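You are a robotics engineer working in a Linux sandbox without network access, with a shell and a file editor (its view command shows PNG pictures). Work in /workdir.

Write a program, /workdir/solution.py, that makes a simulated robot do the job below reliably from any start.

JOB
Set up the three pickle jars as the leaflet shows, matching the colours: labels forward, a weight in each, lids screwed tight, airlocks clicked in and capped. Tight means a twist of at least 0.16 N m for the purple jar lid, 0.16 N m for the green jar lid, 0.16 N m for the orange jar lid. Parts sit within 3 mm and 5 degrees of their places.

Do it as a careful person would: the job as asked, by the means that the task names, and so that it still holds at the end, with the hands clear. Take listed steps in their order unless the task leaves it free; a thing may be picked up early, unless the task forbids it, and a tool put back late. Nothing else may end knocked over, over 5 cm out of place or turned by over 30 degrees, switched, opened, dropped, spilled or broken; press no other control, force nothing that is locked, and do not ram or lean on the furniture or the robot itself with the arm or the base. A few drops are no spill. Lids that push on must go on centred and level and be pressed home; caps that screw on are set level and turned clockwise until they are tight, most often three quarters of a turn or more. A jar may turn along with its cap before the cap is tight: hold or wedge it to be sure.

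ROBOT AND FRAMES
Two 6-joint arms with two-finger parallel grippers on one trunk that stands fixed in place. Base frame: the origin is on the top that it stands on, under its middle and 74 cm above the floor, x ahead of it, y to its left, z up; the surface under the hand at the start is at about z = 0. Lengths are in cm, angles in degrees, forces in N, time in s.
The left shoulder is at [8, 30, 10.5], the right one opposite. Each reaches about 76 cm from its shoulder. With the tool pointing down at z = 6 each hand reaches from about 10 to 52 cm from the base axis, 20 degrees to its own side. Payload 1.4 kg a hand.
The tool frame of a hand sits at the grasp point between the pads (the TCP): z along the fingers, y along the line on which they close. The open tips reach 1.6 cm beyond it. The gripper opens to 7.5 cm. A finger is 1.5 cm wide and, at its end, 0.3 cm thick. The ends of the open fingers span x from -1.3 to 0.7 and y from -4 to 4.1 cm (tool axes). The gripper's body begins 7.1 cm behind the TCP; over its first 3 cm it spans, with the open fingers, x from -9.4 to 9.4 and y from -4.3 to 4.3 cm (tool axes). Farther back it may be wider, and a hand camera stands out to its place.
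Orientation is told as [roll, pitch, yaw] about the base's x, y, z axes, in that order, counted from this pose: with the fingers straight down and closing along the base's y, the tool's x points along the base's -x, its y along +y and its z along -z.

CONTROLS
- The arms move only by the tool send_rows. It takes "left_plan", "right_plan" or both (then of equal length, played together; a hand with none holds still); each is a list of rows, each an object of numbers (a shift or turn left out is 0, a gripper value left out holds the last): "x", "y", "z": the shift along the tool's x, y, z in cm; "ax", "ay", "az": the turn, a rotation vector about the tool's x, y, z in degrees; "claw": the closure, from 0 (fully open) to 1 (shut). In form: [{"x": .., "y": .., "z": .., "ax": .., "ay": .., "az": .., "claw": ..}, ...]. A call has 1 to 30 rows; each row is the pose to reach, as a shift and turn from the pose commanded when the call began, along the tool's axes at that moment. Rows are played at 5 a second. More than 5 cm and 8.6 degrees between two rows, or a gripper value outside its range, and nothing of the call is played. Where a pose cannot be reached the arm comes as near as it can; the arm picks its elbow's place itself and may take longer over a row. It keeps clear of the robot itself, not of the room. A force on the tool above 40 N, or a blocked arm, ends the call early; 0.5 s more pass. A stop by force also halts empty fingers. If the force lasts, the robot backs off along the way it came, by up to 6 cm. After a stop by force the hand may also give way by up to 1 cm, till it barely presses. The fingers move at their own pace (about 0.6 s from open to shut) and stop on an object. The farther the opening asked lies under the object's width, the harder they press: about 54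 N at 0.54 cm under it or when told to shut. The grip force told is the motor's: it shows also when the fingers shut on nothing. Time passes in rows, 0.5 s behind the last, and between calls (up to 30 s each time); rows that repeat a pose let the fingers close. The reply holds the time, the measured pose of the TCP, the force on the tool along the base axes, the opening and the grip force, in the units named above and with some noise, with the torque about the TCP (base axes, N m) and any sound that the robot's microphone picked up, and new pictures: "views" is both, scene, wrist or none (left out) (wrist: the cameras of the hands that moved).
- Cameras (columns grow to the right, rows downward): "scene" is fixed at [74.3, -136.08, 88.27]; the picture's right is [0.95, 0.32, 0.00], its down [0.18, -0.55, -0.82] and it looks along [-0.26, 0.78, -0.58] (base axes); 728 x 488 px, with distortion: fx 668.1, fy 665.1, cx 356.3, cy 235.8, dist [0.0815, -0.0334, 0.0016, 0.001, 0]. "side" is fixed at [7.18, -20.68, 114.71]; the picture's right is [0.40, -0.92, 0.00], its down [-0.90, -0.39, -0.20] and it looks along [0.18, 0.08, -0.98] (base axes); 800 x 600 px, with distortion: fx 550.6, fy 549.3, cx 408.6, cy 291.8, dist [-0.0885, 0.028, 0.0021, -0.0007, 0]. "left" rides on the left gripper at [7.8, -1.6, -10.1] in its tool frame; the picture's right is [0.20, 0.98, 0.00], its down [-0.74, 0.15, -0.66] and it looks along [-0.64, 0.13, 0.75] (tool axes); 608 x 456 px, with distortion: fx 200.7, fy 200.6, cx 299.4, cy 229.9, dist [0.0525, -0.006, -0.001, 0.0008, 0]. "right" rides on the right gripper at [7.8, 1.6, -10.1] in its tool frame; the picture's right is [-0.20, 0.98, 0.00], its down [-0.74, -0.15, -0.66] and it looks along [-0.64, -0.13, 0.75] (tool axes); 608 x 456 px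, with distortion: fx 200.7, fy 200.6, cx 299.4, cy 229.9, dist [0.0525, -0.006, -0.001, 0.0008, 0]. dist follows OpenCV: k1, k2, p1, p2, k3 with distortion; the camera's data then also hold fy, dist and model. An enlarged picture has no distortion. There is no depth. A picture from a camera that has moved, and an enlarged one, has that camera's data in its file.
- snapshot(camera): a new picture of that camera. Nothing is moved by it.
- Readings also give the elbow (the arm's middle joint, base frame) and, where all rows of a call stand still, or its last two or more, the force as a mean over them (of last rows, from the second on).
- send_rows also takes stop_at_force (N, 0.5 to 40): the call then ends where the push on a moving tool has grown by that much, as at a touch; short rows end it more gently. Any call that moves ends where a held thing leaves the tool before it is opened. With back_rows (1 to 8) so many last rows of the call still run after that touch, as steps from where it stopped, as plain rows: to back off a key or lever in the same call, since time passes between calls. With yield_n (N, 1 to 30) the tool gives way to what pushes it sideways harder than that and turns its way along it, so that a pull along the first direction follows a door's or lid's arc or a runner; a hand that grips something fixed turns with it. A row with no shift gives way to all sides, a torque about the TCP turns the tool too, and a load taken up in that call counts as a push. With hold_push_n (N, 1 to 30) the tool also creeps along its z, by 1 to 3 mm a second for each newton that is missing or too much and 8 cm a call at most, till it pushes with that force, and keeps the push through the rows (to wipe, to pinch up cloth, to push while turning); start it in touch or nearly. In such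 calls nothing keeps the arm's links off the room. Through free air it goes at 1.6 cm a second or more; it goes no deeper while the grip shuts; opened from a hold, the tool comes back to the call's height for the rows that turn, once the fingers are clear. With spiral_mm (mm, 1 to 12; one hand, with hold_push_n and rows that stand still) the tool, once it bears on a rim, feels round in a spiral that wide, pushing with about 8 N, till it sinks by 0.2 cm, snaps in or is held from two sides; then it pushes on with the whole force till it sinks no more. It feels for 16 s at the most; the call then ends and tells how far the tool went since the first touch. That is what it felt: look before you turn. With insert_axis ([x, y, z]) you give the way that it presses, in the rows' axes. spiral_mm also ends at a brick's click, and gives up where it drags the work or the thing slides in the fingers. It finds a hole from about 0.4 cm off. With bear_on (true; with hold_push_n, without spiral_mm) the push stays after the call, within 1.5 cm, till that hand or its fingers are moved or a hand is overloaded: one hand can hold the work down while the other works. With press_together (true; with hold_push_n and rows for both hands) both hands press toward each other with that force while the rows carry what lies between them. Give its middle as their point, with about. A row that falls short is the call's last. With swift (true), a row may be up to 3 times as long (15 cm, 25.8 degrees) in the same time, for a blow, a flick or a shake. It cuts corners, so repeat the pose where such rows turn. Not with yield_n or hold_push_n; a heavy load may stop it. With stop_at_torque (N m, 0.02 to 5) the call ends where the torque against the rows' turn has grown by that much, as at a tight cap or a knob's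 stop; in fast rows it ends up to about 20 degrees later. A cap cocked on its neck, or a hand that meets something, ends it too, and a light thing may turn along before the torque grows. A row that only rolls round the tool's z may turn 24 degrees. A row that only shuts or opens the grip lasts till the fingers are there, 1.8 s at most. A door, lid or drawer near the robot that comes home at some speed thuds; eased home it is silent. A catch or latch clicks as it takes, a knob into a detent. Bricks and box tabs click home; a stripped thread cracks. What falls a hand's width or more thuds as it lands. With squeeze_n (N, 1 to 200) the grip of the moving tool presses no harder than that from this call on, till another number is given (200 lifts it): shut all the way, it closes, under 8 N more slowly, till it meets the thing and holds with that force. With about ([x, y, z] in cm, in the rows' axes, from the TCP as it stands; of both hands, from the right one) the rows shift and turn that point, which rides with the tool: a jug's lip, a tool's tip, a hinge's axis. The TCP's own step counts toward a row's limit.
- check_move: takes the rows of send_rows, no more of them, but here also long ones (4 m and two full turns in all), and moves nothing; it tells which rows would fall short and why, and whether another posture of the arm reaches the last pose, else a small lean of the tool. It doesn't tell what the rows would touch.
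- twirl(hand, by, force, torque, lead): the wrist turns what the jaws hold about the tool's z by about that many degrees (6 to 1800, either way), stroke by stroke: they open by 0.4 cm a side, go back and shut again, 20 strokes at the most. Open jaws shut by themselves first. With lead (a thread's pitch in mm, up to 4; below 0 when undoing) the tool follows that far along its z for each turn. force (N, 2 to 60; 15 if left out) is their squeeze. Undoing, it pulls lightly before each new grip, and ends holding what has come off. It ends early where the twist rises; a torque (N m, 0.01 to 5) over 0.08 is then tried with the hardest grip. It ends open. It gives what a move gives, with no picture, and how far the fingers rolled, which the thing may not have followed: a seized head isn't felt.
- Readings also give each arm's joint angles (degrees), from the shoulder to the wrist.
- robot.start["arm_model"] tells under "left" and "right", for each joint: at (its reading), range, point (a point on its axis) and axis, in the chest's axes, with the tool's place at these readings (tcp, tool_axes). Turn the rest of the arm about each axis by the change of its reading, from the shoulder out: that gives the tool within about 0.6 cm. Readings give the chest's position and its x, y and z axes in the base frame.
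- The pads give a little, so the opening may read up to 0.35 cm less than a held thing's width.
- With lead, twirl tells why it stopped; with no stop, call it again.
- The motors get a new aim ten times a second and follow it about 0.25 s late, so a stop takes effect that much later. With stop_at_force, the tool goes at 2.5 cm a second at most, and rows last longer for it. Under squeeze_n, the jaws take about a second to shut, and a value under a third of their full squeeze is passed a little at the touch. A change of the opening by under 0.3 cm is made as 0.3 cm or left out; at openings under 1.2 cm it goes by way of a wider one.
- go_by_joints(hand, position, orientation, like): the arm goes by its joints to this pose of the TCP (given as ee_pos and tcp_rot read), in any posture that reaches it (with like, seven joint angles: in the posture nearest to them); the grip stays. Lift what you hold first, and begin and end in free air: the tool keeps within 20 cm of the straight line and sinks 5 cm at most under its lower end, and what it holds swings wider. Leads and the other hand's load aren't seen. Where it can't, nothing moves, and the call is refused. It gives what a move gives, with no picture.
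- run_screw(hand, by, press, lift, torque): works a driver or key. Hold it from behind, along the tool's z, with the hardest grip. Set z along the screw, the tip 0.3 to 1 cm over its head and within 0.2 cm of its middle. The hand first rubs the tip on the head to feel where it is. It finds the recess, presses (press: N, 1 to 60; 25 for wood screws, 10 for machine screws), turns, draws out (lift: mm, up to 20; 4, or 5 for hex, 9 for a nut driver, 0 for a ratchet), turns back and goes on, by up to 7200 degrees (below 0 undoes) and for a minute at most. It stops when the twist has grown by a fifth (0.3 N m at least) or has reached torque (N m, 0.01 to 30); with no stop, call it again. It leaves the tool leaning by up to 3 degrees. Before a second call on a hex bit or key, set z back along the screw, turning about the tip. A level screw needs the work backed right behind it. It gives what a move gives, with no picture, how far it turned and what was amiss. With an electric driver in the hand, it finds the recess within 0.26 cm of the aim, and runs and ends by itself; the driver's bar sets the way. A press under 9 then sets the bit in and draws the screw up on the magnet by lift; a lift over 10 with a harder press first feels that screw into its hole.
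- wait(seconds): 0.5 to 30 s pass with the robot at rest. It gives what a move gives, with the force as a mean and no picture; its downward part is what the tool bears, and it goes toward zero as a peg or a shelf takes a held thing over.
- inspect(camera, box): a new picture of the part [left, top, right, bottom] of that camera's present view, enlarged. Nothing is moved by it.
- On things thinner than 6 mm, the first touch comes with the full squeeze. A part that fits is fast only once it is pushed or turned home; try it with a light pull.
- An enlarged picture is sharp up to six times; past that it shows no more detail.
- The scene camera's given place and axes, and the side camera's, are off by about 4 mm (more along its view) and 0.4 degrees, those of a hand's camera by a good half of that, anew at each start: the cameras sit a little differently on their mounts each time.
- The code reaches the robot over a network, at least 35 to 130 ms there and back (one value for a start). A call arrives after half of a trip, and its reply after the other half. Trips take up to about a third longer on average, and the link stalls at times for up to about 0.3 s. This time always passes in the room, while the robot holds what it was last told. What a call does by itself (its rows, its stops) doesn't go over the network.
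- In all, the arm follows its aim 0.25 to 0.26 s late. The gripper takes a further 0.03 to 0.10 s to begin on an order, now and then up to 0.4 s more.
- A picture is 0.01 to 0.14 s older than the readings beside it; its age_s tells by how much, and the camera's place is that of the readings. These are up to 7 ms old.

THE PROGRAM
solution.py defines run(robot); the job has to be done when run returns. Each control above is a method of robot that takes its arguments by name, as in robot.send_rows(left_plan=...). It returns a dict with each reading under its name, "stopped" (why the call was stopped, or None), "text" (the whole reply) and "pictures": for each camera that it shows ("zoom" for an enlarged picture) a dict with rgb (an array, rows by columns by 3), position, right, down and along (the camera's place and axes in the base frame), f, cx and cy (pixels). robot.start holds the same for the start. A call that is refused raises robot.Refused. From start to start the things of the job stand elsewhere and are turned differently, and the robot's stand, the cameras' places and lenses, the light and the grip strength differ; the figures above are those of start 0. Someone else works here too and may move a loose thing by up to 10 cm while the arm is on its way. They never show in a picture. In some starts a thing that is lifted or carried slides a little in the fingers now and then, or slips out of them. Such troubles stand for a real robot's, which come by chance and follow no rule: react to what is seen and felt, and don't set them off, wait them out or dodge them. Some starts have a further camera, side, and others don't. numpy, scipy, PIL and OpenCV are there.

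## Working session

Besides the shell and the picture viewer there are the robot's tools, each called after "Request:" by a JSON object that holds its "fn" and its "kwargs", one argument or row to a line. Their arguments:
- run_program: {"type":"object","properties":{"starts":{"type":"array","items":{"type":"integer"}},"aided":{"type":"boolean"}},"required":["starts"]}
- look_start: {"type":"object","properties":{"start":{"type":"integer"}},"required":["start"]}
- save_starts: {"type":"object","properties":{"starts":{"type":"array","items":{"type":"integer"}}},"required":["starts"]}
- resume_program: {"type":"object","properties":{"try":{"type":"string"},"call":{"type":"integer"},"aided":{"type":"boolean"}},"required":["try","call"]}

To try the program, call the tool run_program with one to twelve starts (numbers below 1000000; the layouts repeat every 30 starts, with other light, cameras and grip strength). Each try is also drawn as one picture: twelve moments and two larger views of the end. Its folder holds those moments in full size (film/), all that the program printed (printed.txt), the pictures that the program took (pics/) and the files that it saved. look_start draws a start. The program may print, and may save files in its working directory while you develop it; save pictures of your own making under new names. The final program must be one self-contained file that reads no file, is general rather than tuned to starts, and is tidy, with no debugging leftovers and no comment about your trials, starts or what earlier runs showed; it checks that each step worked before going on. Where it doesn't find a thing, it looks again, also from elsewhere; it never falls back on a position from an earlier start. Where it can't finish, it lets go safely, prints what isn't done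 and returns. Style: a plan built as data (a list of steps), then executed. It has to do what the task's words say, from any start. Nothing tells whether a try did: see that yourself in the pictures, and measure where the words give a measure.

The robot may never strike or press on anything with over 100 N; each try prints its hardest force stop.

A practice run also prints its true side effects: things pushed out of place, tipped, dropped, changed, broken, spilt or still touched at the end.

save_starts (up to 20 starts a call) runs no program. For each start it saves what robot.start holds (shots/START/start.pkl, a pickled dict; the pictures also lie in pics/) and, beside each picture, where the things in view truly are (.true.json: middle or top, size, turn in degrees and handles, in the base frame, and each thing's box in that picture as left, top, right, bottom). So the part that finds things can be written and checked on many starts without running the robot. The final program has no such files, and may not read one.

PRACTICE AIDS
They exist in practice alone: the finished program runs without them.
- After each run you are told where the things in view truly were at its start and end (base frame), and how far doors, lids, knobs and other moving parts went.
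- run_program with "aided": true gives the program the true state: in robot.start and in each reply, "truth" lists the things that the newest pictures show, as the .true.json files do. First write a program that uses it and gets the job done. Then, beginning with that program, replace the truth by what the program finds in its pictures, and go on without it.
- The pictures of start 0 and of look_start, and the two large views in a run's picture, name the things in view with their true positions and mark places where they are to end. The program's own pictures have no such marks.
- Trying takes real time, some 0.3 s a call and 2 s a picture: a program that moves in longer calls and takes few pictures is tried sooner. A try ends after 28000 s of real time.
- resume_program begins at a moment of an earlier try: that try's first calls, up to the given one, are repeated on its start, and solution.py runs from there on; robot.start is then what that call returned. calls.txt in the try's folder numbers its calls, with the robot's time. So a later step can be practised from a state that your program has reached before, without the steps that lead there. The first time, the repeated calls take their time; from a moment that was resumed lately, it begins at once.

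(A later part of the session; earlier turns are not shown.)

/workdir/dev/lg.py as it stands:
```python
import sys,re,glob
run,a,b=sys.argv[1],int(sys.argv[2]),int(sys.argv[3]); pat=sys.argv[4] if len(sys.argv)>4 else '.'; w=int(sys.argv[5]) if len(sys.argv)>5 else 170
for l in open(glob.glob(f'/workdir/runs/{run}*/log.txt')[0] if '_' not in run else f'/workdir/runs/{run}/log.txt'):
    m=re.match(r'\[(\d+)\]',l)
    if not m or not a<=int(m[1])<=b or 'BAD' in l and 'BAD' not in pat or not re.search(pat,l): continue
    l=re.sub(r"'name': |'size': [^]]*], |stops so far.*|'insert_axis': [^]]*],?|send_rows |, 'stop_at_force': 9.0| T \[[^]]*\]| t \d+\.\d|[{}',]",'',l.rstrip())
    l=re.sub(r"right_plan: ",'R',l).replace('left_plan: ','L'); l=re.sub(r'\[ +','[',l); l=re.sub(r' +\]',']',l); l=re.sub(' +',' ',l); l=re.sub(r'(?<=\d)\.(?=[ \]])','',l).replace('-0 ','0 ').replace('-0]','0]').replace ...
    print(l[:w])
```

```bash
cd /workdir && cat src/h_bench.py src/i_finder.py
```

```text
# ---------------------------------------------------------------- the work top: what is where, and getting about

PARKING = 20
# The quality of a fit from which a thing counts as seen where it is expected.
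SEEN = {'jar': 0.33, 'weight': 0.5, 'lid': 0.42, 'airlock': 0.3, 'cap': 0.45, 'rack': 0.45, 'stand': 0.55, 'leaflet': 0.6}


def parked(hand, outward):
    """The tool's pose with the arm drawn in and turned so far away from the other."""
    return forward(hand, np.array([outward if hand == 'left' else -outward, -20, 100, 75, 0, 0.0]))


def fence_round(points, margin):
    """Walls at a margin round points of the table."""
    corners = cv2.convexHull(np.float32(points[:, :2]))
    corners = np.pad(cv2.approxPolyDP(corners, 3, True)[:, 0], ((0, 0), (0, 1)))
    return [block(200, 20, 0, 100).at(frame(corner, bearing(onward - corner) * Z) @ frame(-(20 + margin) * Y))
            for corner, onward in zip(corners, np.roll(corners, -1, 0))]


class Bench:
    def __init__(self, robot):
        self.robot = robot
        self.calibration = Calibration({})
        self.arms = {hand: Arm(robot, hand, self.calibration) for hand in BASES}
        self.things = []
        self.walls = []
        self.unseen = []  # solids that stand in for things not found yet
        self.random = np.random.default_rng(0)

    def find(self, kind, colour=None):
        return [thing for thing in self.things if thing.kind == kind and colour in (None, thing.colour)]

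    def besides(self, *things):
        return [other for other in self.things if other not in things]

    def other(self, arm):
        return next(other for other in self.arms.values() if other is not arm)

    def arm_for(self, point):
        """The arm that best takes a look at a point."""
        return min(self.arms.values(), key=lambda arm: norm(point - BASES[arm.hand]) + 25 * (not arm.calibrated))

    def fence_in(self):
        """The room's walls are not measured: the arms stay over the part of the table that is in use."""
        known = [thing.middle for thing in self.things]
        for hand, base in BASES.items():
            known += [place(tool) + rings((5, 0)) for tool in (read_pose(self.robot.start, hand), parked(hand, PARKING))]
            known.append(base + rings((9, 0)))
        self.walls = fence_round(np.vstack(known), 13)

    def solids(self, arm, things=None):
        """All that an arm has to keep clear of: as it is now, or among the given things with the other arm parked."""
        other = self.other(arm)
        tool = other.tool if things is None else parked(other.hand, PARKING)
        balls = np.vstack([arm_balls(other.hand, backward(other.hand, tool)), carried(tool, np.array([(-1, 0, -8, 11.0)]))])
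        return (ROBOT_SOLIDS + self.walls + self.unseen + [drum(radius, -radius, radius).at(frame(middle)) for *middle, radius in balls]
                + solids_of(self.besides(arm.held) if things is None else things))

    def travel(self, arm, goal):
        way = route(arm, goal, self.solids(arm), self.random)
        if way is None:
            arm.shunned.append(goal)
            raise Trouble(f'the {arm.hand} arm has no clear way')
        stopped = arm.follow(way)
        arm.check_load()
        for tolerance in (0.3, 1.0):
            if not stopped and tolerance < norm(place(arm.tool) - place(goal)) < 3:
                stopped = arm.move(goal)
        if stopped or norm(place(arm.tool) - place(goal)) > 1.5:
            arm.shunned.append(goal)
            raise Trouble(f'the {arm.hand} arm did not get there: {stopped}')

    def rise(self, arm):
        """Lift the tool over all that stands near it."""
        near = [thing.points() for thing in self.besides(arm.held) if thing.kind in PARTS and norm(thing.middle - place(arm.tool)) < 15]
        height = max([9.6] + [points[:, 2].max() for points in near]) + 3 + 5 * (arm.held is not None) - place(arm.tool)[2]
        if height > 0:
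            arm.follow(within_limits(arm, line(arm.tool, moved(arm.tool, height * Z))))

    def park(self, arm, outward=PARKING):
        if norm(place(arm.tool) - place(parked(arm.hand, outward))) > 3:
            self.travel(arm, parked(arm.hand, outward))

    def engage(self, arm):
        """Get an arm ready for work: the other one out of the way, and its own errors known."""
        self.park(self.other(arm))
        if not arm.calibrated:
            self.calibrate(arm)

    def viewpoint(self, arm, point, distance, azimuth, tilt):
        """A tool pose with a clear view of a point, about so far ahead of the fingers and pointing about so."""
        heading = bearing(point - BASES[arm.hand])
        azimuths, tilts, distances = grid(heading + np.arange(-120, 121, 15), np.arange(-10, 71, 10),
                                          distance * np.array([1, 0.7, 1.4, 2])).T
        tools = frame(point) @ facing(azimuths, tilts) @ frame(-distances[:, None] * Z)
        solids = self.solids(arm)
        least = 1.5 if arm.calibrated else 3.5
        cost = hardship(arm, tools, arm.opening, solids, least=least, easy=least + 1.5)
        cost += np.abs(wrapped(azimuths - azimuth)) / 25 + np.abs(tilts - tilt) / 15 + 2 * np.abs(np.log(distances / distance))
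        able = np.flatnonzero(np.isfinite(cost))
        if not len(able):
            raise Trouble(f'the {arm.hand} arm cannot get a view of it')
        eyes = place(tools[able] @ self.calibration.mounts[arm.hand])
        rays = point + np.linspace(0.05, 1, 20)[:, None] * (eyes[:, None] - point)
        others = [solid for solid in solids if solid.distance(point) > 1.0]
        cost[able] += 5 * ramp(clearance(np.pad(rays, ((0, 0), (0, 0), (0, 1))), others), 2, 0)
        return tools[cost.argmin()]

    def face(self, arm, point, distance, azimuth=None, tilt=30):
        """Bring an arm's camera to a view of a point, by default from the side of the arm's base."""
        azimuth = bearing(point - BASES[arm.hand]) if azimuth is None else azimuth
        self.travel(arm, self.viewpoint(arm, point, distance, azimuth, tilt))

    def screens(self, thing):
        """All that may hide a thing."""
        screens = [rings((4.5, 0), (4.5, 6))] + [screen for arm in self.arms.values() for screen in arm.screens()]
        for arm in self.arms.values():
            if arm.held:
                arm.held.pose = arm.load
        for other in self.besides(thing):
            below = thing.pocket and other.pocket == thing.pocket and other.shape.seat < thing.shape.seat
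            if not below and (other.kind not in ('rack', 'stand') or thing.kind == 'stand'):
                points = other.points()
                if other.kind == 'leaflet':
                    points = points[points[:, 2] > 4]
                screens.append(np.maximum(points, [-np.inf, -np.inf, RACK_TOP]) if other.pocket else points)
        return screens

    def view(self, eye, thing, points=None):
        """A view of a thing from an arm or a fixed camera; if points are given, enlarged to their part of the picture."""
        view = eye.look(points)
        view.screens = self.screens(thing)
        return view

    def sight_rack(self, arm):
        """The rack's pose as the arm has to aim at it from here, or None; each sighting improves the calibration."""
        rack, = self.find('rack')
        view = self.view(arm, rack)
        local = self.calibration.learn(arm.hand, arm.reading, view, rack)
        rack.pose = self.calibration.rack()
        return local

    def calibrate(self, arm):
        """Look at the rack with the wrist in many postures."""
        rack, = self.find('rack')
        sightings = 0
        for along, distance, azimuth, tilt in ((0, 20, 0, 35), (0, 16, -60, 25), (-6, 12, -90, 45), (6, 12, -20, 55),
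                                               (-5, 12, 0, 10), (6, 12, 50, 45), (0, 16, 90, 25), (0, 14, 20, 20)):
            point = place(rack.pose @ frame([along, 0, 2]))
            self.face(arm, point, distance, bearing(point - BASES[arm.hand]) + azimuth, tilt)
            sightings += self.sight_rack(arm) is not None
        if sightings < 4:
            raise Trouble(f'the {arm.hand} hand camera does not make out the rack')
        arm.calibrated = True

    def measure(self, eye, thing, doubt=1.0):
        """Measure a thing that lies within a few times doubt of where it was. Returns its pose as it is seen, or None."""
        middle, points = thing.middle, thing.points()
        view = self.view(eye, thing, points + 1.5 * doubt * np.sign(points - middle))
        turns = doubt * np.linspace(-36, 36, 7) if thing.shape.period > 1 or lean(thing.pose) > 30 else np.zeros(1)
        poses = spread(turned(thing.pose, np.outer(turns, Z), middle), grid(*2 * [doubt * np.linspace(-2.5, 2.5, 15)], (0,)))
        found = best_of([fit_resting(view, thing, thing.pose, doubt), locate(view, thing, poses, 3, 0.8 * doubt)])
        if found.quality < SEEN[thing.kind] or found.in_sight < 0.25:
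            return None
        if thing.kind == 'jar':
            note_labels(view, thing, found)
        if not thing.pocket:
            thing.pose = found.pose
            thing.pose = moved(found.pose, (middle - thing.middle) * Z)
        return found.pose

    def measure_held(self, arm):
        """Measure how the held thing sits in the fingers. True if it is seen there."""
        arm.check_load()
        thing = arm.held
        thing.pose = arm.load
        view = arm.look(thing.points() + np.sign(thing.points() - thing.middle))
        view.screens = arm.screens()[:4]
        found = fit_held(view, thing, arm.tool, arm.hold, arm.first_hold)
        if found.quality < SEEN[thing.kind]:
            return False
        hold = np.linalg.inv(arm.tool) @ found.pose
        if thing.kind == 'jar':
            note_labels(view, thing, found)
            if max(found.by_piece[-4:]) < 0.5 and (found.quality < 0.55 or slide(arm.hold, hold)[0] < 0.8):
                return False
        thing.pose, arm.hold = found.pose, hold
        return True




# ---------------------------------------------------------------- finding the things

# A weight may pass for a cap, but no cap for a weight; so the weight is tried first.
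WANTED = [(kind, colour) for kind in ('lid', 'airlock', 'jar') for colour in COLOURS] + 3 * [('weight', None), ('cap', None)]
# The piece that tells a part from others of its colour, and how well it and the whole have to fit.
TELLING = {'jar': (0, 0.33), 'weight': (1, 0.42), 'lid': (2, 0.45), 'airlock': (2, 0.42), 'cap': (1, 0.48)}


def table_spots(step):
    """Spots of the table's plane about as far out as the arms reach."""
    spots = grid(np.arange(-4, 95, step), np.arange(-115, 115, step), (0,))
    return spots[np.min([norm(spots - base) for base in BASES.values()], 0) < 88]


def spots_round(middle, reach, step):
    return middle * [1, 1, 0] + grid(*2 * [np.arange(-reach, reach + 0.01, step)], (0,))


class Finder(Bench):
    def __init__(self, robot):
        super().__init__(robot)
        self.cameras = [FixedCamera(robot, name) for name in ('side', 'scene') if name in robot.start['pictures']]
        self.pockets = {}  # each colour's x along the rack
        self.homes = []  # the stand as it was first seen, if it has been
        self.let_downs = []  # things that were not there when the hand came for them

    def missing(self):
        return list(collections.Counter(WANTED) - collections.Counter((thing.kind, thing.colour) for thing in self.things))

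    def seat(self, kind, colour):
        return self.calibration.rack() @ frame([self.pockets[colour], 0, SHAPES[kind].seat])

    def fitted(self, kind, colour):
        return next((thing for thing in self.find(kind) if thing.pocket == colour), None)

    def on_table(self, kind, spots):
        """The poses in which a thing may lie at those of the spots that are free."""
        taken = ROBOT_SOLIDS + solids_of(self.things)
        return spread(stances(kind), spots[clearance(as_balls(spots[:, None] + Z), taken, 2.0) > 0.8])

    def places(self, kind):
        """The poses among which a thing is sought."""
        spots, rack = table_spots({'rack': 2, 'leaflet': 3, 'stand': 1.5}.get(kind, 0.8)), place(self.calibration.rack())
        if kind == 'rack':
            return spread(stances(kind), spots[(spots[:, 0] > 10) & (norm(spots) < 80)])
        poses = self.on_table(kind, spots[norm(spots - rack) < 70])
        if kind == 'leaflet':
            return poses[(norm(place(poses) - rack) > 20) & ((unit(place(poses) - rack) * poses[:, :3, 1]).sum(1) > 0.75)]
        return poses

    def seek_large(self, kind, eyes):
        """Find the rack, the leaflet or the stand. True if it is known now."""
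        if self.find(kind):
            return True
        thing = Thing(kind, None, np.eye(4))
        fits = [locate(self.view(eye, thing), thing, self.places(kind), 8, 5 if kind == 'leaflet' else 3) for eye in eyes]
        found = best_of(found for found in fits if found and found.quality > SEEN[kind] + 0.1 and found.in_sight > 0.45)
        if not found:
            return False
        thing.pose = found.pose
        self.things.append(thing)
        if kind == 'rack':
            self.calibration.state[-3:] = *place(thing.pose)[:2], bearing(thing.pose[:3, 0])
        elif kind == 'stand':
            self.homes = self.homes or [Thing(kind, None, thing.pose)]
            thing.pose = swung(thing.pose, 180 * (thing.pose[:3, 0] @ self.homes[0].pose[:3, 0] < 0))
        return True

    def identify(self, eye, colour, spot):
        """Enlarge a spot. Returns the part of this colour (None: white) that it shows most likely, and the merit of that."""
        view = self.view(eye, Thing('cap', None, frame(spot)), spot + grid((-4.5, 4.5), (-4.5, 4.5), (0, 9 if colour else 2)))
        choices = [(None, -1)]
        for kind in dict.fromkeys(kind for kind, wanted in WANTED if wanted == colour):
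            thing, (piece, least) = Thing(kind, colour, frame(spot)), TELLING[kind]
            found = self.locate_near(view, thing, spot)
            if found and found.in_sight > 0.45:
                thing.pose = moved(found.pose, max(0, -thing.points(found.pose)[:, 2].min()) * Z)
                if kind == 'jar':
                    note_labels(view, thing, found)
                doubts = sum(old.kind == kind and norm(old.middle - thing.middle) < 2 for old in self.let_downs)
                choices.append((thing, (found.quality + found.by_piece[piece]) / 2 - least - 0.06 * doubts))
                if choices[-1][1] > 0.05:
                    break
        return max(choices, key=lambda choice: choice[1])

    def pocket_spots(self):
        """The middles of the pockets that are thought to be empty."""
        spots = apply(self.calibration.rack(), np.outer(POCKETS, X))
        return [spot for spot in spots if all(norm((thing.middle - spot)[:2]) > 2.5 for thing in self.things if thing.kind in PARTS)]

    def locate_near(self, view, thing, spot):
        """The best fit of a part that rests near a spot, on the table or in the pocket there; or None."""
        count = 3 if thing.kind in ROUND else 6
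        pocket = next((pocket for pocket in self.pocket_spots() if norm(pocket - spot) < 2.5), None)
        if pocket is None:
            return locate(view, thing, self.on_table(thing.kind, spots_round(spot, 4, 0.4)), count, 1.0)
        poses = stances(thing.kind, (0, 25, 50, 180) if thing.kind == 'airlock' else None)
        poses = spread(poses, spots_round(pocket, 0.5 if thing.kind == 'jar' else 2.5, 0.5) + POCKET_FLOOR * Z)
        on_tip = frame(spots_round(pocket, 1.3, 1.3) + POCKET_FLOOR * Z) if thing.kind == 'airlock' else ()
        return best_of([locate(view, thing, poses, count, 1.0), *(fit_resting(view, thing, pose, 0.6) for pose in on_tip)])

    def candidates(self, eye):
        """Give the parts, with their merits, that this eye sees where one of the missing ones may be."""
        tried = []
        for kind, colour in self.missing():
            if (kind, colour) not in self.missing():
                continue
            sought = Thing(kind, colour, np.eye(4))
            view = self.view(eye, sought)
            if colour is None:
                view.screens += [thing.points() for thing in self.find('rack') + self.find('stand')]
            poses = likely_poses(view, sought, self.places(kind), 3 if colour else 8, 5)
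            pockets = [spot for spot in self.pocket_spots() if view.shows(view.pixel(spot)) and eye in self.cameras]
            for spot in [place(pose @ frame(sought.shape.middle * Z)) * [1, 1, 0] for pose in poses] + pockets:
                if (kind, colour) in self.missing() and not any(old == colour and norm(at - spot) < 2.5 for old, at in tried):
                    tried.append((colour, spot))
                    yield self.identify(eye, colour, spot)

    def is_new(self, thing):
        """Whether a part is one of the missing ones, and at a free place."""
        others = solids_of(self.besides(*self.find('rack')))
        return (thing.kind, thing.colour) in self.missing() and clearance(as_balls(thing.middle), others) > 0.5

    def seek_parts(self, eyes, checked):
        """Find those of the missing parts that these eyes see; go closer to doubtful ones, and note the spots checked."""
        doubtful = []
        for eye in eyes:
            for thing, merit in self.candidates(eye):
                if merit > 0.12 and self.is_new(thing):
                    self.things.append(thing)
                elif merit > -0.1:
                    doubtful.append((thing, merit))
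        for thing, merit in sorted(doubtful, key=lambda choice: -choice[1]):
            spot = thing.middle * [1, 1, 0]
            looks = sum(norm(spot - old) < 2.5 for old in checked)
            if self.is_new(thing) and looks < (3 if merit > -0.03 else 1):
                checked.append(spot)
                self.allow_for_missing()
                with contextlib.suppress(Trouble):
                    arm = self.arm_for(spot)
                    self.engage(arm)
                    self.face(arm, thing.middle, 14, bearing(spot - BASES[arm.hand]) + (0, 70, -70)[looks], 15)
                    thing, merit = self.identify(arm, thing.colour, spot)
                if merit > 0 and self.is_new(thing):
                    self.things.append(thing)

    def allow_for_missing(self):
        """Keep the arms above the parts that may be anywhere."""
        height = max(({'jar': 9.6, 'airlock': 7.6}.get(kind, 2.5) for kind, _ in self.missing()), default=0)
        self.unseen = [block(200, 200, 0, height)] if height else []

    def eyes(self):
        return self.cameras + [arm for arm in self.arms.values() if arm.calibrated]

    def poses_to_search_from(self):
        """Move the arms to one pose after another, and give the eyes that have a new view each time."""
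        yield self.eyes()
        for hand, outward in itertools.product(('right', 'left'), (60, -20, PARKING)):
            with contextlib.suppress(Trouble):
                self.rise(self.arms[hand])
                self.park(self.arms[hand], outward)
                yield self.eyes()
        for arm in (self.arms['right'], self.arms['left']):
            for distance, heading in itertools.product((45, 22, 65), range(-60, 91, 30)):
                spot = BASES[arm.hand] * [1, 1, 0] + distance * spin(Z, heading if arm.hand == 'right' else -heading)[:3, 0]
                if clearance(as_balls(spot + Z), self.walls + solids_of(self.find('leaflet'))) > 3:
                    with contextlib.suppress(Trouble):
                        self.engage(arm)
                        self.face(arm, spot, 22, tilt=10)
                        yield [arm]

    def search(self):
        """Look from ever new places until no part is missing."""
        checked = []
        for eyes in self.poses_to_search_from():
            self.seek_large('stand', eyes)
            self.seek_parts(eyes, checked)
            self.allow_for_missing()
            if not self.missing():
                return self.fence_in()
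        self.unseen = []
        raise NotFound('not found: ' + ', '.join(str(Thing(*wanted, None)) for wanted in self.missing()))

    def lose(self, thing):
        self.things.remove(thing)
        raise Trouble(f'the {thing} is no longer where it was')

    def review(self, *exempt):
        """Check with the fixed cameras that the loose things are where they were."""
        unchecked = [thing for thing in self.besides(*exempt) if thing.loose]
        for camera in self.cameras:
            view = camera.look() if unchecked else None
            for thing in unchecked[:]:
                view.screens = self.screens(thing)
                if view.shows(view.pixel(thing.points())).all() and view.hides(thing.points()).mean() < 0.1:
                    poses = spread(thing.pose[None], spots_round(0 * Z, 0.8, 0.4))
                    if contrasts(view, likeness(view, thing), thing.kind, poses).max() > 0.2:
                        unchecked.remove(thing)
                    elif all(self.measure(eye, thing) is None for eye in self.cameras):
                        self.lose(thing)

    def read_label(self, jar):
        """Turn a jar's frame so that its label is in front."""
        def sure():
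            return np.ptp(np.sort(jar.labels)[-2:]) > 0.6

        for camera in self.cameras:
            if not sure():
                self.measure(camera, jar, 0.5)
        arm = self.arm_for(jar.middle)
        azimuths = bearing(jar.pose[:3, 1]) + 90 * np.arange(4)
        for face in np.argsort(np.abs(wrapped(azimuths - bearing(jar.middle - BASES[arm.hand])))):
            if not sure() and jar.labels[face] > -0.7:
                with contextlib.suppress(Trouble):
                    self.engage(arm)
                    self.face(arm, jar.middle, 10, azimuths[face], 25)
                    self.measure(arm, jar)
        face = np.argmax(jar.labels)
        jar.pose, jar.labels = jar.pose @ FACES[face], np.roll(jar.labels, -face)

    def align(self, camera):
        """Correct a fixed camera's pose, so that it sees the rack where the arm does."""
        rack, = self.find('rack')
        view = self.view(camera, rack, rack.points() + 3 * np.sign(rack.points() - rack.middle))
        leeway = freedom(rack.pose, place(camera.pose), camera.pose[:3, :3], [0.6, 0.6, 0.7], [0.4] * 3)
        found = fit(view, rack, rack.pose, leeway, search_reaches(3 * view.focal[0] / view.depth(rack.middle)))
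        if found.quality > SEEN['rack'] and found.in_sight > 0.3:
            camera.pose = rack.pose @ np.linalg.inv(found.pose) @ camera.pose

    def read_rack(self):
        """Turn the rack's frame so that its labels are in front, and tell the pockets by their colours."""
        rack, = self.find('rack')
        leaflet, = self.find('leaflet')
        labels = np.zeros((2, 3, 3))
        likelier = 180 * ((leaflet.middle - rack.middle) @ rack.pose[:3, 1] < 0)
        for along, side in itertools.product((0, -8, 8), (likelier, likelier + 180)):
            with contextlib.suppress(Trouble):
                arm = self.arm_for(place(rack.pose @ spin(Z, side) @ frame(-40 * Y)))
                self.engage(arm)
                self.face(arm, place(rack.pose @ spin(Z, side) @ frame([along, -4.5, 1])), 12, bearing(rack.pose[:3, 1]) + side)
                seen = self.sight_rack(arm)
                labels += rack_labels(self.view(arm, rack), rack.pose if seen is None else seen)
            (best, face, order), (second, *_), *_ = sorted(
                ((labels[face, range(3), order].sum(), face, order)
                 for face in range(2) for order in itertools.permutations(range(3))), reverse=True)
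            if best > second + 0.2:
                self.calibration.state[-1] += 180 * face
                rack.pose = self.calibration.rack()
                self.pockets = {COLOURS[colour]: x for colour, x in zip(order, POCKETS)}
                return
        raise Trouble("the rack's labels cannot be made out")

    def survey(self):
        """Find the rack and the leaflet, and learn the errors of the right arm and the fixed cameras."""
        self.things, self.unseen = [], [block(200, 200, 0, 9.6)]
        for outward in (None, PARKING, 50, -20):
            for arm in self.arms.values() if outward else ():
                with contextlib.suppress(Trouble):
                    self.park(arm, outward)
            if self.seek_large('rack', self.cameras) and any(
                    self.seek_large('leaflet', eyes) for eyes in (self.cameras, self.arms.values())):
                break
        else:
            raise Trouble('the rack and the leaflet are not both in sight')
        self.fence_in()
        self.park(self.arms['left'])
        self.calibrate(self.arms['right'])
        self.park(self.arms['right'])
        for camera in self.cameras:
            self.align(camera)
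```

View /workdir/runs/029_start0/film.png

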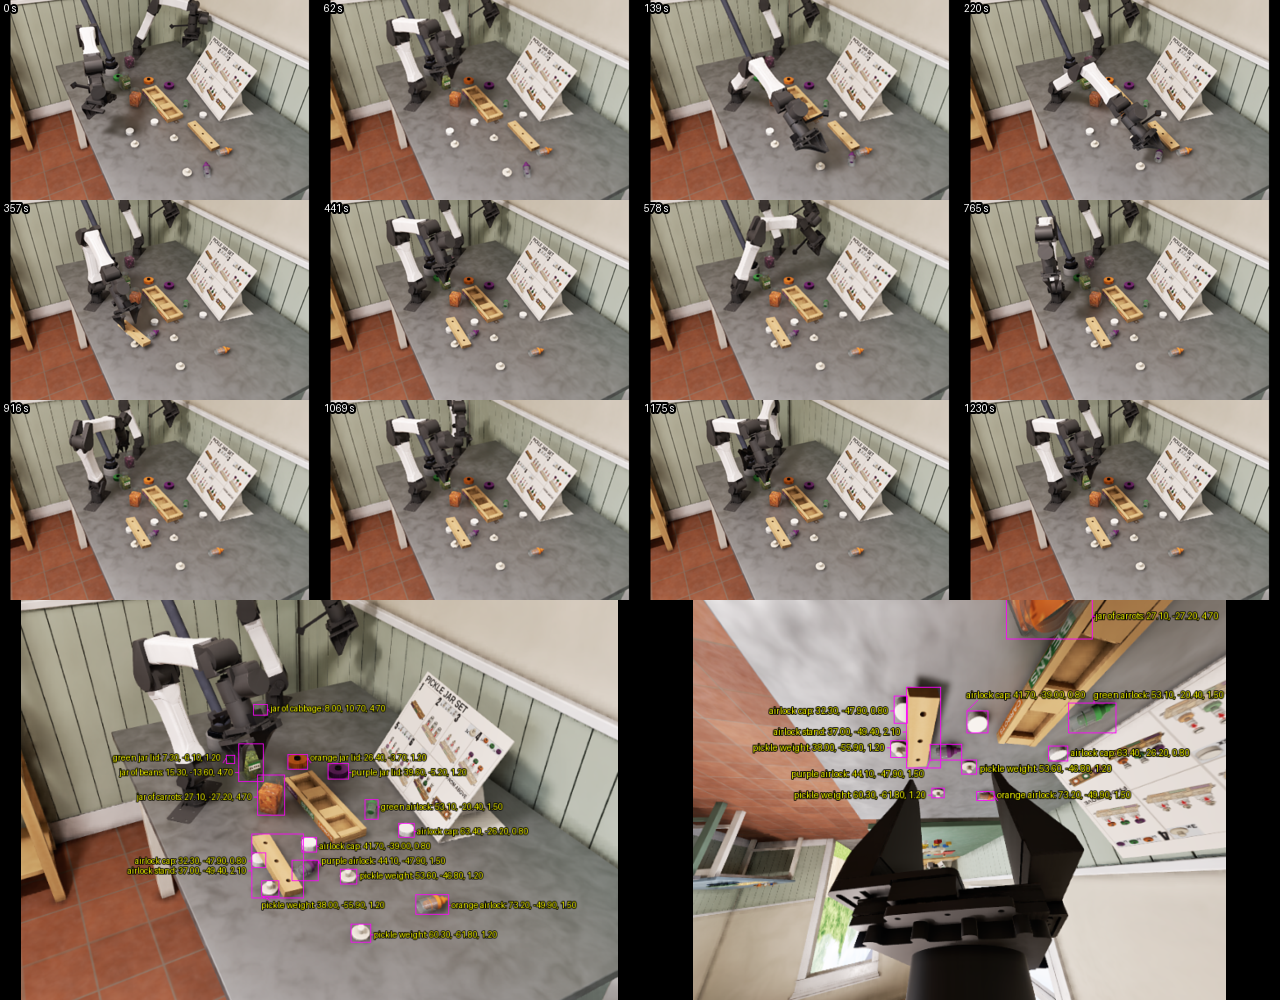

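```bash
cd /workdir/dev && python lg.py 029_start0 150 300 '^(?!.*(send_rows|inspect|snapshot))' 200 | head -120
```

```text
[150] ~ purple airlock [69.2 -54.2 1.5] -> [68.0 -53.9 1.5] yaw -177.0 1.0 tilt 90
[150] m purple airlock ok q 0.59 vis 1.00 moved [0.1 -0.6 -0.4 -1.5 0 0] at [68.18 -53.97 1.61] lean 88.8 err [0.18 -0.07 0.11] tilt 90 yaw 1.0 -89 right
[152] m weight ok q 0.62 vis 0.92 moved [0 0 0 0 0 0] at [38.06 -55.8 1.22] lean 0.0 err [0.06 0 0.02] tilt 0 yaw -143.0 0 side
[153] == get_at purple airlock@[68.18 -53.97 1.51] arr(636 4 4) arr(636 1)
[153] == drag purple airlock@[68.18 -53.97 1.51] Drag(right cost 9.3 gain [-1.7 -0.04 0] tilt 50)
[156] m purple airlock ok q 0.57 vis 1.00 moved [0 0.1 0.1 -0.1 0.2 0.1] at [68.08 -54.07 1.49] lean 88.6 err [0.08 -0.17 -0.01] tilt 90 yaw 1.0 -89 right
[162] ~ purple airlock [68.0 -53.9 1.5] -> [66.4 -53.8 1.5] yaw 1.0 1.0 tilt 90
[162] m purple airlock ok q 0.58 vis 1.00 moved [0 -0.2 -0.2 -0.5 0 -0.1] at [66.49 -53.9 1.55] lean 88.6 err [0.09 -0.1 0.05] tilt 90 yaw 1.0 -89 right
[164] m weight ok q 0.79 vis 1.00 moved [0 0 0 0 0 0] at [53.68 -46.79 1.21] lean 0.0 err [0.08 0.01 0.01] tilt 0 yaw 169.0 0 side
[165] == pick purple airlock@[66.49 -53.9 1.51] Move(right cost 16.0 final to [45.67 -45.1 1.48] tilts [51.01 45])
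[169] m purple airlock ok q 0.43 vis 1.00 moved [-0.2 0 -0.1 -1.5 0.2 1.9] at [66.43 -53.76 1.31] lean 88.6 err [0.03 0.04 -0.19] tilt 90 yaw 1.0 -91 right
[171] m purple airlock ok q 0.41 vis 1.00 moved [-0.1 0 0 -0.2 0 2] at [66.46 -53.74 1.42] lean 88.6 err [0.06 0.06 -0.08] tilt 90 yaw 1.0 -91 right
[180] held purple airlock ok q 0.38 vis 0.97 moved [-0.2 -0.1 -0.1 -0.7 0.1 -8] at [66.58 -53.8 4.12] lean 88.4 err [0.08 -0.1 -0.08] tilt 90 yaw 1.0 -91 right
[180] == put_down right arr(1 4 4)
[183] held purple airlock ok q 0.47 vis 0.97 moved [0.1 0.1 0 -0.6 -0.2 -2.6] at [43.87 -47.87 4.49] lean 90.3 err [0.07 -0.27 -0.11] tilt 91 yaw -28.0 -120 right
[188] ~ purple airlock [43.8 -47.6 4.6] -> [44.1 -47.9 1.5] yaw -28.0 -29.0 tilt 90
[188] m purple airlock ok q 0.46 vis 1.00 moved [-0.1 -0.2 0 -0.8 1.8 0] at [44.13 -48.1 1.44] lean 88.2 err [0.03 -0.2 -0.06] tilt 90 yaw -29.0 -121 right
[190] == get_at orange airlock@[76.58 -48.5 1.5] arr(588 4 4) arr(588 1)
[190] == drag orange airlock@[76.58 -48.5 1.5] Drag(right cost 36.1 gain [-2.98 -1.41 0] tilt 70)
[193] m orange airlock ok q 0.64 vis 1.00 moved [0 -0.1 0.2 2 0.6 2.4] at [76.58 -48.82 1.5] lean 88.4 err [0.08 -0.32 0] tilt 90 yaw -142.0 -141 right
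[199] ~ orange airlock [76.5 -48.5 1.5] -> [75.6 -48.3 1.5] yaw -142.0 126.0 tilt 90
[199] m orange airlock NO q 0.28 vis 1.00 moved [0.2 -0.3 -1 -3.5 -0.6 0.7] at [74.4 -49.68 1.64] lean 89.2 err [-1.2 -1.38 0.14] tilt 90 yaw 126.0 -144 right
[199] == lose orange airlock@[73.6 -50.23 1.5]
[199] !! lose the orange airlock is no longer where it was
[199] !! drag the orange airlock is no longer where it was
[199] !! get_at the orange airlock is no longer where it was
[199] !! lay_out the orange airlock is no longer where it was
[199] == recover
[200] wait seconds: 0.5 pos [73.06 -50.49 6.94] F [3.47 -1.76 -1.27] w 0.0 0.0
[201] wait seconds: 0.5 pos [73.05 -50.48 6.95] F [3.18 -1.52 -0.75] w 0.0 0.1
[202] == search
[204] identify orange jar NO q 0.28 vis 0.36 [0.04 0.16 0 0 0 0.68 0] moved [-1.8 -1.3 0 0 0 3.8] at [74.44 -49.62 4.7] lean 0.0 err [47.34 -22.42 0] tilt 0 yaw -179.0 49 merit -1.00
[204] identify orange lid NO q 0.19 vis 0.34 [0.26 0.13 0] moved [1.4 -1.1 0 0 0 0] at [76.59 -49.71 1.21] lean 0.0 err [50.19 -46.01 0.01] tilt 0 yaw -146.0 0 merit -1.00
[204] identify orange airlock NO q 0.80 vis 0.35 [0.75 0.82 0.75 0 0 0.91] moved [0 0.3 0 21.4 -0.5 0.1] at [75.65 -48.26 1.49] lean 90.4 err [0.05 0.04 -0.01] tilt 90 yaw 126.0 -144 merit -1.00
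[205] identify orange jar NO q 0.23 vis 0.40 [0.09 0.1 0 0 0 0.57 0] moved [-1.3 0.2 0 0 0 4.6] at [75.21 -49.22 4.7] lean 0.0 err [48.11 -22.02 0] tilt 0 yaw -179.0 65 merit -1.00
[205] identify orange lid NO q 0.17 vis 0.37 [0.25 0.1 0] moved [-0.1 -0.3 0 0 0 0] at [76.71 -49.71 1.2] lean 0.0 err [50.31 -46.01 0] tilt 0 yaw -146.0 0 merit -1.00
[205] identify orange airlock NO q 0.79 vis 0.36 [0.74 0.81 0.75 0 0 0.9] moved [0 0 0 -7.8 -0.9 0] at [75.66 -48.26 1.48] lean 90.9 err [0.06 0.04 -0.02] tilt 90 yaw 126.0 -143 merit -1.00
[206] identify orange jar NO q 0.20 vis 0.41 [0.06 0.09 0 0 0 0.57 0] moved [-0.3 -0.5 0 0 0 -3.1] at [75.59 -49 4.7] lean 0.0 err [48.49 -21.8 0] tilt 0 yaw -179.0 72 merit -1.00
[206] identify orange lid NO q 0.16 vis 0.36 [0.26 0.06 0] moved [0.7 -0.3 0 0 0 0] at [76.72 -49.73 1.21] lean 0.0 err [50.32 -46.03 0.01] tilt 0 yaw -146.0 0 merit -1.00
[206] identify orange airlock NO q 0.80 vis 0.35 [0.76 0.82 0.76 0 0 0.91] moved [0 0.3 0 21.4 -0.5 -0.1] at [75.66 -48.25 1.49] lean 90.5 err [0.06 0.05 -0.01] tilt 90 yaw 126.0 -144 merit -1.00
[207] identify orange jar ok q 0.29 vis 1.00 [0.42 0.2 0.08 0 0 0 0] moved [-0.6 0.6 0 0.1 0 14.9] at [32.43 -16.55 5.53] lean 0.1 err [5.33 10.65 0.83] tilt 0 yaw -179.0 45 merit 0.03
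[207] identify orange lid NO q 0.14 vis 1.00 [0.23 0.09 0] moved [0 0.3 0 0 0 0] at [33.22 -16.46 2] lean 0.0 err [6.82 -12.76 0.8] tilt 0 yaw -146.0 0 merit 0.03
[207] identify orange airlock NO q 0.28 vis 1.00 [0 0 0.27 0 0.15 0.36] moved [-1.1 -0.3 0 -7.1 -2 2.3] at [30.72 -16.13 4.12] lean 7.4 err [-44.88 32.17 2.62] tilt 90 yaw 126.0 107 merit 0.03
[208] identify orange jar ok q 0.22 vis 1.00 [0.12 0.36 0.03 0 0 0 0] moved [-0.5 0.1 0 0 0 0.3] at [40.39 -23.16 5.5] lean 0.0 err [13.29 4.04 0.8] tilt 0 yaw -179.0 45 merit -0.16
[208] identify orange lid NO q 0.12 vis 1.00 [0.24 0.03 0] moved [0.2 -0.4 0 0 0 0] at [40.48 -23.28 2.02] lean 0.0 err [14.08 -19.58 0.82] tilt 0 yaw -146.0 0 merit -0.16
[208] identify orange airlock NO q 0.25 vis 1.00 [0 0 0.21 0 0.09 0.38] moved [-1.1 0.5 0 6.5 -5.6 -0.7] at [37.59 -23.23 4.11] lean 8.6 err [-38.01 25.07 2.61] tilt 90 yaw 126.0 -131 merit -0.16
[209] identify orange jar NO q 0.20 vis 1.00 [0.02 0.42 0.11 0 0 0 0] moved [0 -1 0 0 0 0] at [47.58 -30.6 5.5] lean 0.0 err [20.48 -3.4 0.8] tilt 0 yaw -179.0 45 merit -0.14
[209] identify orange lid NO q 0.16 vis 1.00 [0.2 0.13 0.1] moved [-0.3 0 0 0 0 0] at [47.53 -32.92 2] lean 0.0 err [21.13 -29.22 0.8] tilt 0 yaw -146.0 0 merit -0.14
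[209] identify orange airlock ok q 0.33 vis 1.00 [0 0 0.23 0 0.17 0.49] moved [-0.6 -0.6 0.2 0.6 1.5 0.1] at [48.2 -33.45 3.95] lean 23.5 err [-27.4 14.85 2.45] tilt 90 yaw 126.0 167 merit -0.14
[211] identify orange lid NO q 0.09 vis 1.00 [0.07 0.14 0] moved [-0.7 -1.5 0 0 0 0] at [74.53 -48.47 1.18] lean 0.0 err [48.13 -44.77 -0.02] tilt 0 yaw -146.0 0 merit 0.15
[211] identify orange airlock ok q 0.55 vis 1.00 [0.86 0.84 0.6 0.07 0.28 0.77] moved [0 0 0.1 -7.9 0.7 0.3] at [75.62 -48.29 1.53] lean 89.3 err [0.02 0.01 0.03] tilt 90 yaw 126.0 -143 merit 0.15
[211] == lay_out
[213] == get_at orange airlock@[75.62 -48.29 1.53] arr(588 4 4) arr(588 1)
[213] == clear_for orange airlock@[75.62 -48.29 1.53] Drag(right cost 11.4 gain [-3.18 -0.87 0] tilt 73) [stand@[65.98 -40.78 0.9]]
[215] == pick stand@[65.98 -40.78 0.9] Move(right cost 4.3 final to [36 -52 0] tilts [48 48])
[219] m stand ok q 0.92 vis 0.86 moved [-0.4 0.4 -0.2 0 0.2 -0.5] at [65.98 -41.33 0.68] lean 0.2 err [0.18 -0.33 -0.22] tilt 0 yaw -45.0 135 right
[222] m stand ok q 0.93 vis 0.84 moved [0.1 0.1 -0.3 0 0.1 -0.1] at [65.82 -41.38 0.64] lean 0.3 err [0.02 -0.38 -0.26] tilt 0 yaw -45.0 135 right
[229] held stand ok q 0.76 vis 0.77 moved [0.2 -0.1 0.1 0.3 0.2 0.4] at [65.72 -41.18 3.77] lean 0.3 err [0.02 -0.18 -0.13] tilt 0 yaw -45.0 135 right
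[229] == put_down right arr(1 4 4)
[231] held stand ok q 0.74 vis 0.98 moved [0.4 0.2 -0.9 0.3 -15.9 -0.2] at [35.7 -52.13 2.96] lean 16.1 err [-0.1 -0.23 -0.94] tilt 1 yaw -30.0 150 right
[243] ~ pickle weight [38.0 -55.8 1.2] -> [38.0 -55.9 1.2] yaw -143.0 -143.0 tilt 0
[243] ~ airlock stand [35.8 -51.9 3.9] -> [35.7 -51.3 2.9] yaw -30.0 -31.0 tilt 11
[243] m stand ok q 0.72 vis 1.00 moved [0.7 -0.3 2.2 0 0 -1.4] at [35.49 -51.38 3.09] lean 0.0 err [-0.21 -0.08 0.19] tilt 11 yaw -31.0 149 right
[245] == get_at orange airlock@[75.62 -48.29 1.53] arr(588 4 4) arr(588 1)
[245] == drag orange airlock@[75.62 -48.29 1.53] Drag(right cost 11.4 gain [-3.18 -0.87 0] tilt 73)
[248] ~ airlock cap [32.8 -49.0 0.8] -> [32.3 -47.9 0.8] yaw 43.0 51.0 tilt 0
[248] ~ airlock stand [35.7 -51.3 2.9] -> [37.0 -49.4 2.1] yaw -31.0 -45.0 tilt 11
[248] m orange airlock ok q 0.61 vis 1.00 moved [-0.1 -0.2 0.2 0.1 0.6 0.1] at [75.63 -48.56 1.48] lean 88.8 err [0.03 -0.26 -0.02] tilt 90 yaw 126.0 -143 right
[255] ~ orange airlock [75.6 -48.3 1.5] -> [73.2 -49.9 1.5] yaw 126.0 129.0 tilt 90
[255] m orange airlock ok q 0.61 vis 1.00 moved [0.2 -0.9 -0.3 2 -0.2 -0.1] at [73.27 -50.07 1.7] lean 89.0 err [0.07 -0.17 0.2] tilt 90 yaw 129.0 -141 right
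[257] m weight ok q 0.80 vis 1.00 moved [0 -0.1 0 0 0 0] at [38.1 -55.86 1.21] lean 0.0 err [0.1 0.04 0.01] tilt 0 yaw -143.0 0 side
[259] m stand ok q 0.61 vis 0.31 moved [-0.5 -2.4 0 0 0 -13.7] at [37.18 -49.59 0.89] lean 0.0 err [0.18 -0.19 -1.21] tilt 11 yaw -45.0 135 side
[260] m cap NO q 0.00 vis 0.00 moved [0 0 0 0 0 0] at [32.96 -49.06 0.82] lean 0.0 err [0.66 -1.16 0.02] tilt 0 yaw 51.0 0 side
[261] m cap NO q 0.44 vis 1.00 moved [-0.5 1.1 0 0 0 0] at [32.43 -47.95 0.81] lean 0.0 err [0.13 -0.05 0.01] tilt 0 yaw 51.0 0 scene
[261] == lose cap@[32.96 -49.06 0.82]
[261] !! lose the cap is no longer where it was
[261] !! lay_out the cap is no longer where it was
[261] == recover
[262] wait seconds: 0.5 pos [73.68 -48.41 6.53] F [1.26 -0.7 -0.98] w 0.0 11.4
[263] wait seconds: 0.5 pos [73.68 -48.41 6.54] F [1.13 -0.33 -1.43] w 0.0 10.9
[265] == search
[267] identify weight NO q 0.00 vis 0.00 [0 0] moved [0 0 0 0 0 0] at [70.8 20.6 1.23] lean 0.0 err [17.2 67.4 0.03] tilt 0 yaw 169.0 0 merit -1.00
[267] identify cap NO q 0.00 vis 0.00 [0 0] moved [0 0 0 0 0 0] at [70.8 20.6 0.8] lean 0.0 err [7.4 46.8 0] tilt 0 yaw 118.0 0 merit -1.00
[268] identify weight NO q 0.19 vis 0.46 [0.27 0] moved [-0.3 -0.8 0 0 0 0] at [-0.34 31.38 1.22] lean 0.0 err [-53.94 78.18 0.02] tilt 0 yaw 169.0 0 merit -0.21
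[268] identify cap ok q 0.26 vis 0.47 [0.23 0.29] moved [-0.3 -1.2 0 0 0 0] at [-0.34 31.03 0.79] lean 0.0 err [-42.04 70.03 -0.01] tilt 0 yaw -31.0 0 merit -0.21
[269] identify weight NO q 0.00 vis 0.00 [0 0] moved [0 0 0 0 0 0] at [74.4 23 1.23] lean 0.0 err [20.8 69.8 0.03] tilt 0 yaw 169.0 0 merit -1.00
[269] identify cap NO q 0.00 vis 0.00 [0 0] moved [0 0 0 0 0 0] at [69.6 19.8 0.8] lean 0.0 err [6.2 46 0] tilt 0 yaw 118.0 0 merit -1.00
[270] identify weight ok q 0.21 vis 0.62 [0.24 0.15] moved [-1.5 1.4 0 0 0 0] at [64.06 19.56 1.22] lean 0.0 err [10.46 66.36 0.02] tilt 0 yaw 169.0 0 merit -0.24
[270] identify cap NO q 0.00 vis 0.00 [0 0] moved [0 0 0 0 0 0] at [65.6 17 0.8] lean 0.0 err [2.2 43.2 0] tilt 0 yaw 118.0 0 merit -0.24
[271] identify weight NO q 0.11 vis 0.77 [0.19 0] moved [0.6 0 0 0 0 0] at [75.03 -62.98 1.23] lean 0.0 err [14.73 -1.18 0.03] tilt 0 yaw 16.0 0 merit -0.32
[271] identify cap ok q 0.20 vis 0.57 [0.27 0.12] moved [0.4 -0.5 0 0 0 0] at [73.96 -62.31 0.8] lean 0.0 err [10.56 -36.11 0] tilt 0 yaw 118.0 0 merit -0.32
[272] identify weight NO q 0.00 vis 0.00 [0 0] moved [0 0 0 0 0 0] at [59.6 13 1.23] lean 0.0 err [6 59.8 0.03] tilt 0 yaw 169.0 0 merit -1.00
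[272] identify cap NO q 0.00 vis 0.00 [0 0] moved [0 0 0 0 0 0] at [59.6 13 0.8] lean 0.0 err [-3.8 39.2 0] tilt 0 yaw 118.0 0 merit -1.00
[273] identify weight ok q 0.17 vis 0.65 [0.18 0.15] moved [0.9 -1.4 0 0 0 0] at [38.48 -38.03 1.23] lean 0.0 err [-15.12 8.77 0.03] tilt 0 yaw 169.0 0 merit -0.26
[273] identify cap NO q 0.09 vis 0.69 [0.09 0.1] moved [0.3 -0.6 0 0 0 0] at [37.93 -37.16 0.8] lean 0.0 err [-3.77 1.84 0] tilt 0 yaw -31.0 0 merit -0.26
[274] identify weight NO q 0.14 vis 1.00 [0.2 0] moved [0.3 -0.7 0 0 0 0] at [-5.29 7.49 1.22] lean 0.0 err [-43.29 63.39 0.02] tilt 0 yaw -143.0 0 merit -0.31
[274] identify cap ok q 0.17 vis 1.00 [0.18 0.17] moved [-1.6 0.2 0 0 0 0] at [-9.19 9.18 0.8] lean 0.0 err [-50.89 48.18 0] tilt 0 yaw -31.0 0 merit -0.31
[275] identify weight ok q 0.21 vis 1.00 [0.2 0.22] moved [-1.4 0.3 0 0 0 0] at [29.83 -13.95 2.03] lean 0.0 err [-23.77 32.85 0.83] tilt 0 yaw 169.0 0 merit -0.21
[275] identify cap NO q 0.10 vis 1.00 [0.14 0.04] moved [-0.7 -0.3 0 0 0 0] at [30.54 -14.62 1.6] lean 0.0 err [-11.16 24.38 0.8] tilt 0 yaw -31.0 0 merit -0.21
[276] identify weight ok q 0.00 vis 1.00 [0 0] moved [0 0 0 0 0 0] at [40.32 -23.37 2.03] lean 0.0 err [-13.28 23.43 0.83] tilt 0 yaw 169.0 0 merit -0.42
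[276] identify cap NO q 0.00 vis 1.00 [0 0] moved [0 0 0 0 0 0] at [40.32 -23.37 1.6] lean 0.0 err [-1.38 15.63 0.8] tilt 0 yaw -31.0 0 merit -0.42
[279] identify weight ok q 0.22 vis 1.00 [0.31 0] moved [1.2 -1 0 0 0 0] at [16.83 -62.79 1.21] lean 0.0 err [-21.17 -6.89 0.01] tilt 0 yaw -143.0 0 merit -0.31
[279] identify cap NO q 0.21 vis 1.00 [0.31 0.07] moved [-0.4 0.3 0 0 0 0] at [16.37 -63.14 0.81] lean 0.0 err [-15.93 -15.24 0.01] tilt 0 yaw 51.0 0 merit -0.31
[280] identify weight ok q 0.21 vis 1.00 [0.25 0.1] moved [0.3 0.3 0 0 0 0] at [11.5 -55.94 1.23] lean 0.0 err [-26.5 -0.04 0.03] tilt 0 yaw -143.0 0 merit -0.27
[280] identify cap NO q 0.23 vis 1.00 [0.33 0.11] moved [0.8 -0.1 0 0 0 0] at [12.38 -57.06 0.81] lean 0.0 err [-19.92 -9.16 0.01] tilt 0 yaw 51.0 0 merit -0.27
[281] identify weight ok q 0.27 vis 0.67 [0.28 0.26] moved [-0.6 0.1 0 0 0 0] at [13.75 13.51 1.23] lean 0.0 err [-39.85 60.31 0.03] tilt 0 yaw 169.0 0 merit -0.16
[281] identify cap NO q 0.27 vis 0.67 [0.26 0.28] moved [-1.4 1.6 0 0 0 0] at [14.99 11.39 0.84] lean 0.0 err [-26.71 50.39 0.04] tilt 0 yaw -31.0 0 merit -0.16
[282] identify weight NO q 0.00 vis 0.00 [0 0] moved [0 0 0 0 0 0] at [30 -5.8 1.23] lean 0.0 err [-23.6 41 0.03] tilt 0 yaw 169.0 0 merit -1.00
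[282] identify cap NO q 0.76 vis 0.12 [0.78 0.75] moved [-1 0.3 0 0 0 0] at [29.05 -5.89 0.81] lean 0.0 err [-12.65 33.11 0.01] tilt 0 yaw -31.0 0 merit -1.00
[283] identify weight NO q 0.33 vis 0.16 [0 0.33] moved [-0.5 0.6 0 0 0 0] at [23.07 1.65 1.24] lean 0.0 err [-30.53 48.45 0.04] tilt 0 yaw 169.0 0 merit -1.00
[283] identify cap NO q 0.35 vis 0.32 [0.38 0.33] moved [-0.2 0 0 0 0 0] at [21.41 2.63 0.8] lean 0.0 err [-20.29 41.63 0] tilt 0 yaw -31.0 0 merit -1.00
[284] identify weight NO q 0.43 vis 0.42 [0.43 0] moved [-0.4 -0.1 0 0 0 0] at [84.41 -17.08 1.22] lean 0.0 err [30.81 29.72 0.02] tilt 0 yaw 169.0 0 merit -0.15
[284] identify cap ok q 0.28 vis 0.70 [0.2 0.39] moved [0.3 -0.1 0 0 0 0] at [84.74 -18.71 0.8] lean 0.0 err [21.34 7.49 0] tilt 0 yaw 118.0 0 merit -0.15
[285] identify weight NO q 0.26 vis 0.33 [0.26 0] moved [1.2 -0.4 0 0 0 0] at [65.24 -42.57 1.22] lean 0.0 err [11.64 4.23 0.02] tilt 0 yaw 169.0 0 merit -0.31
[285] identify cap ok q 0.16 vis 1.00 [0.14 0.18] moved [0.1 -0.4 0 0 0 0] at [60.07 -46.59 0.8] lean 0.0 err [18.37 -7.59 0] tilt 0 yaw -31.0 0 merit -0.31
[286] identify weight NO q 0.10 vis 1.00 [0.15 0] moved [-0.3 0.3 0 0 0 0] at [21.67 -61.87 1.23] lean 0.0 err [-16.33 -5.97 0.03] tilt 0 yaw -143.0 0 merit -0.33
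[286] identify cap ok q 0.13 vis 1.00 [0.12 0.16] moved [-0.3 -0.2 0 0 0 0] at [17.31 -64.35 0.8] lean 0.0 err [-14.99 -16.45 0] tilt 0 yaw 51.0 0 merit -0.33
[291] identify cap ok q 0.29 vis 1.00 [0.36 0.2] moved [0.7 0.4 0.3 0 0 0] at [71.1 -26.63 1.12] lean 0.0 err [7.7 -0.43 0.32] tilt 0 yaw 118.0 0 merit -0.24
[295] identify weight NO q 0.00 vis 0.00 [0 0] moved [0 0 0 0 0 0] at [69.6 19.8 1.23] lean 0.0 err [16 66.6 0.03] tilt 0 yaw 169.0 0 merit -1.00
[295] identify cap NO q 0.00 vis 0.00 [0 0] moved [0 0 0 0 0 0] at [70.8 20.6 0.8] lean 0.0 err [7.4 46.8 0] tilt 0 yaw 118.0 0 merit -1.00Exception ignored on flushing sys.stdout:
BrokenPipeError: [Errno 32] Broken pipe
```

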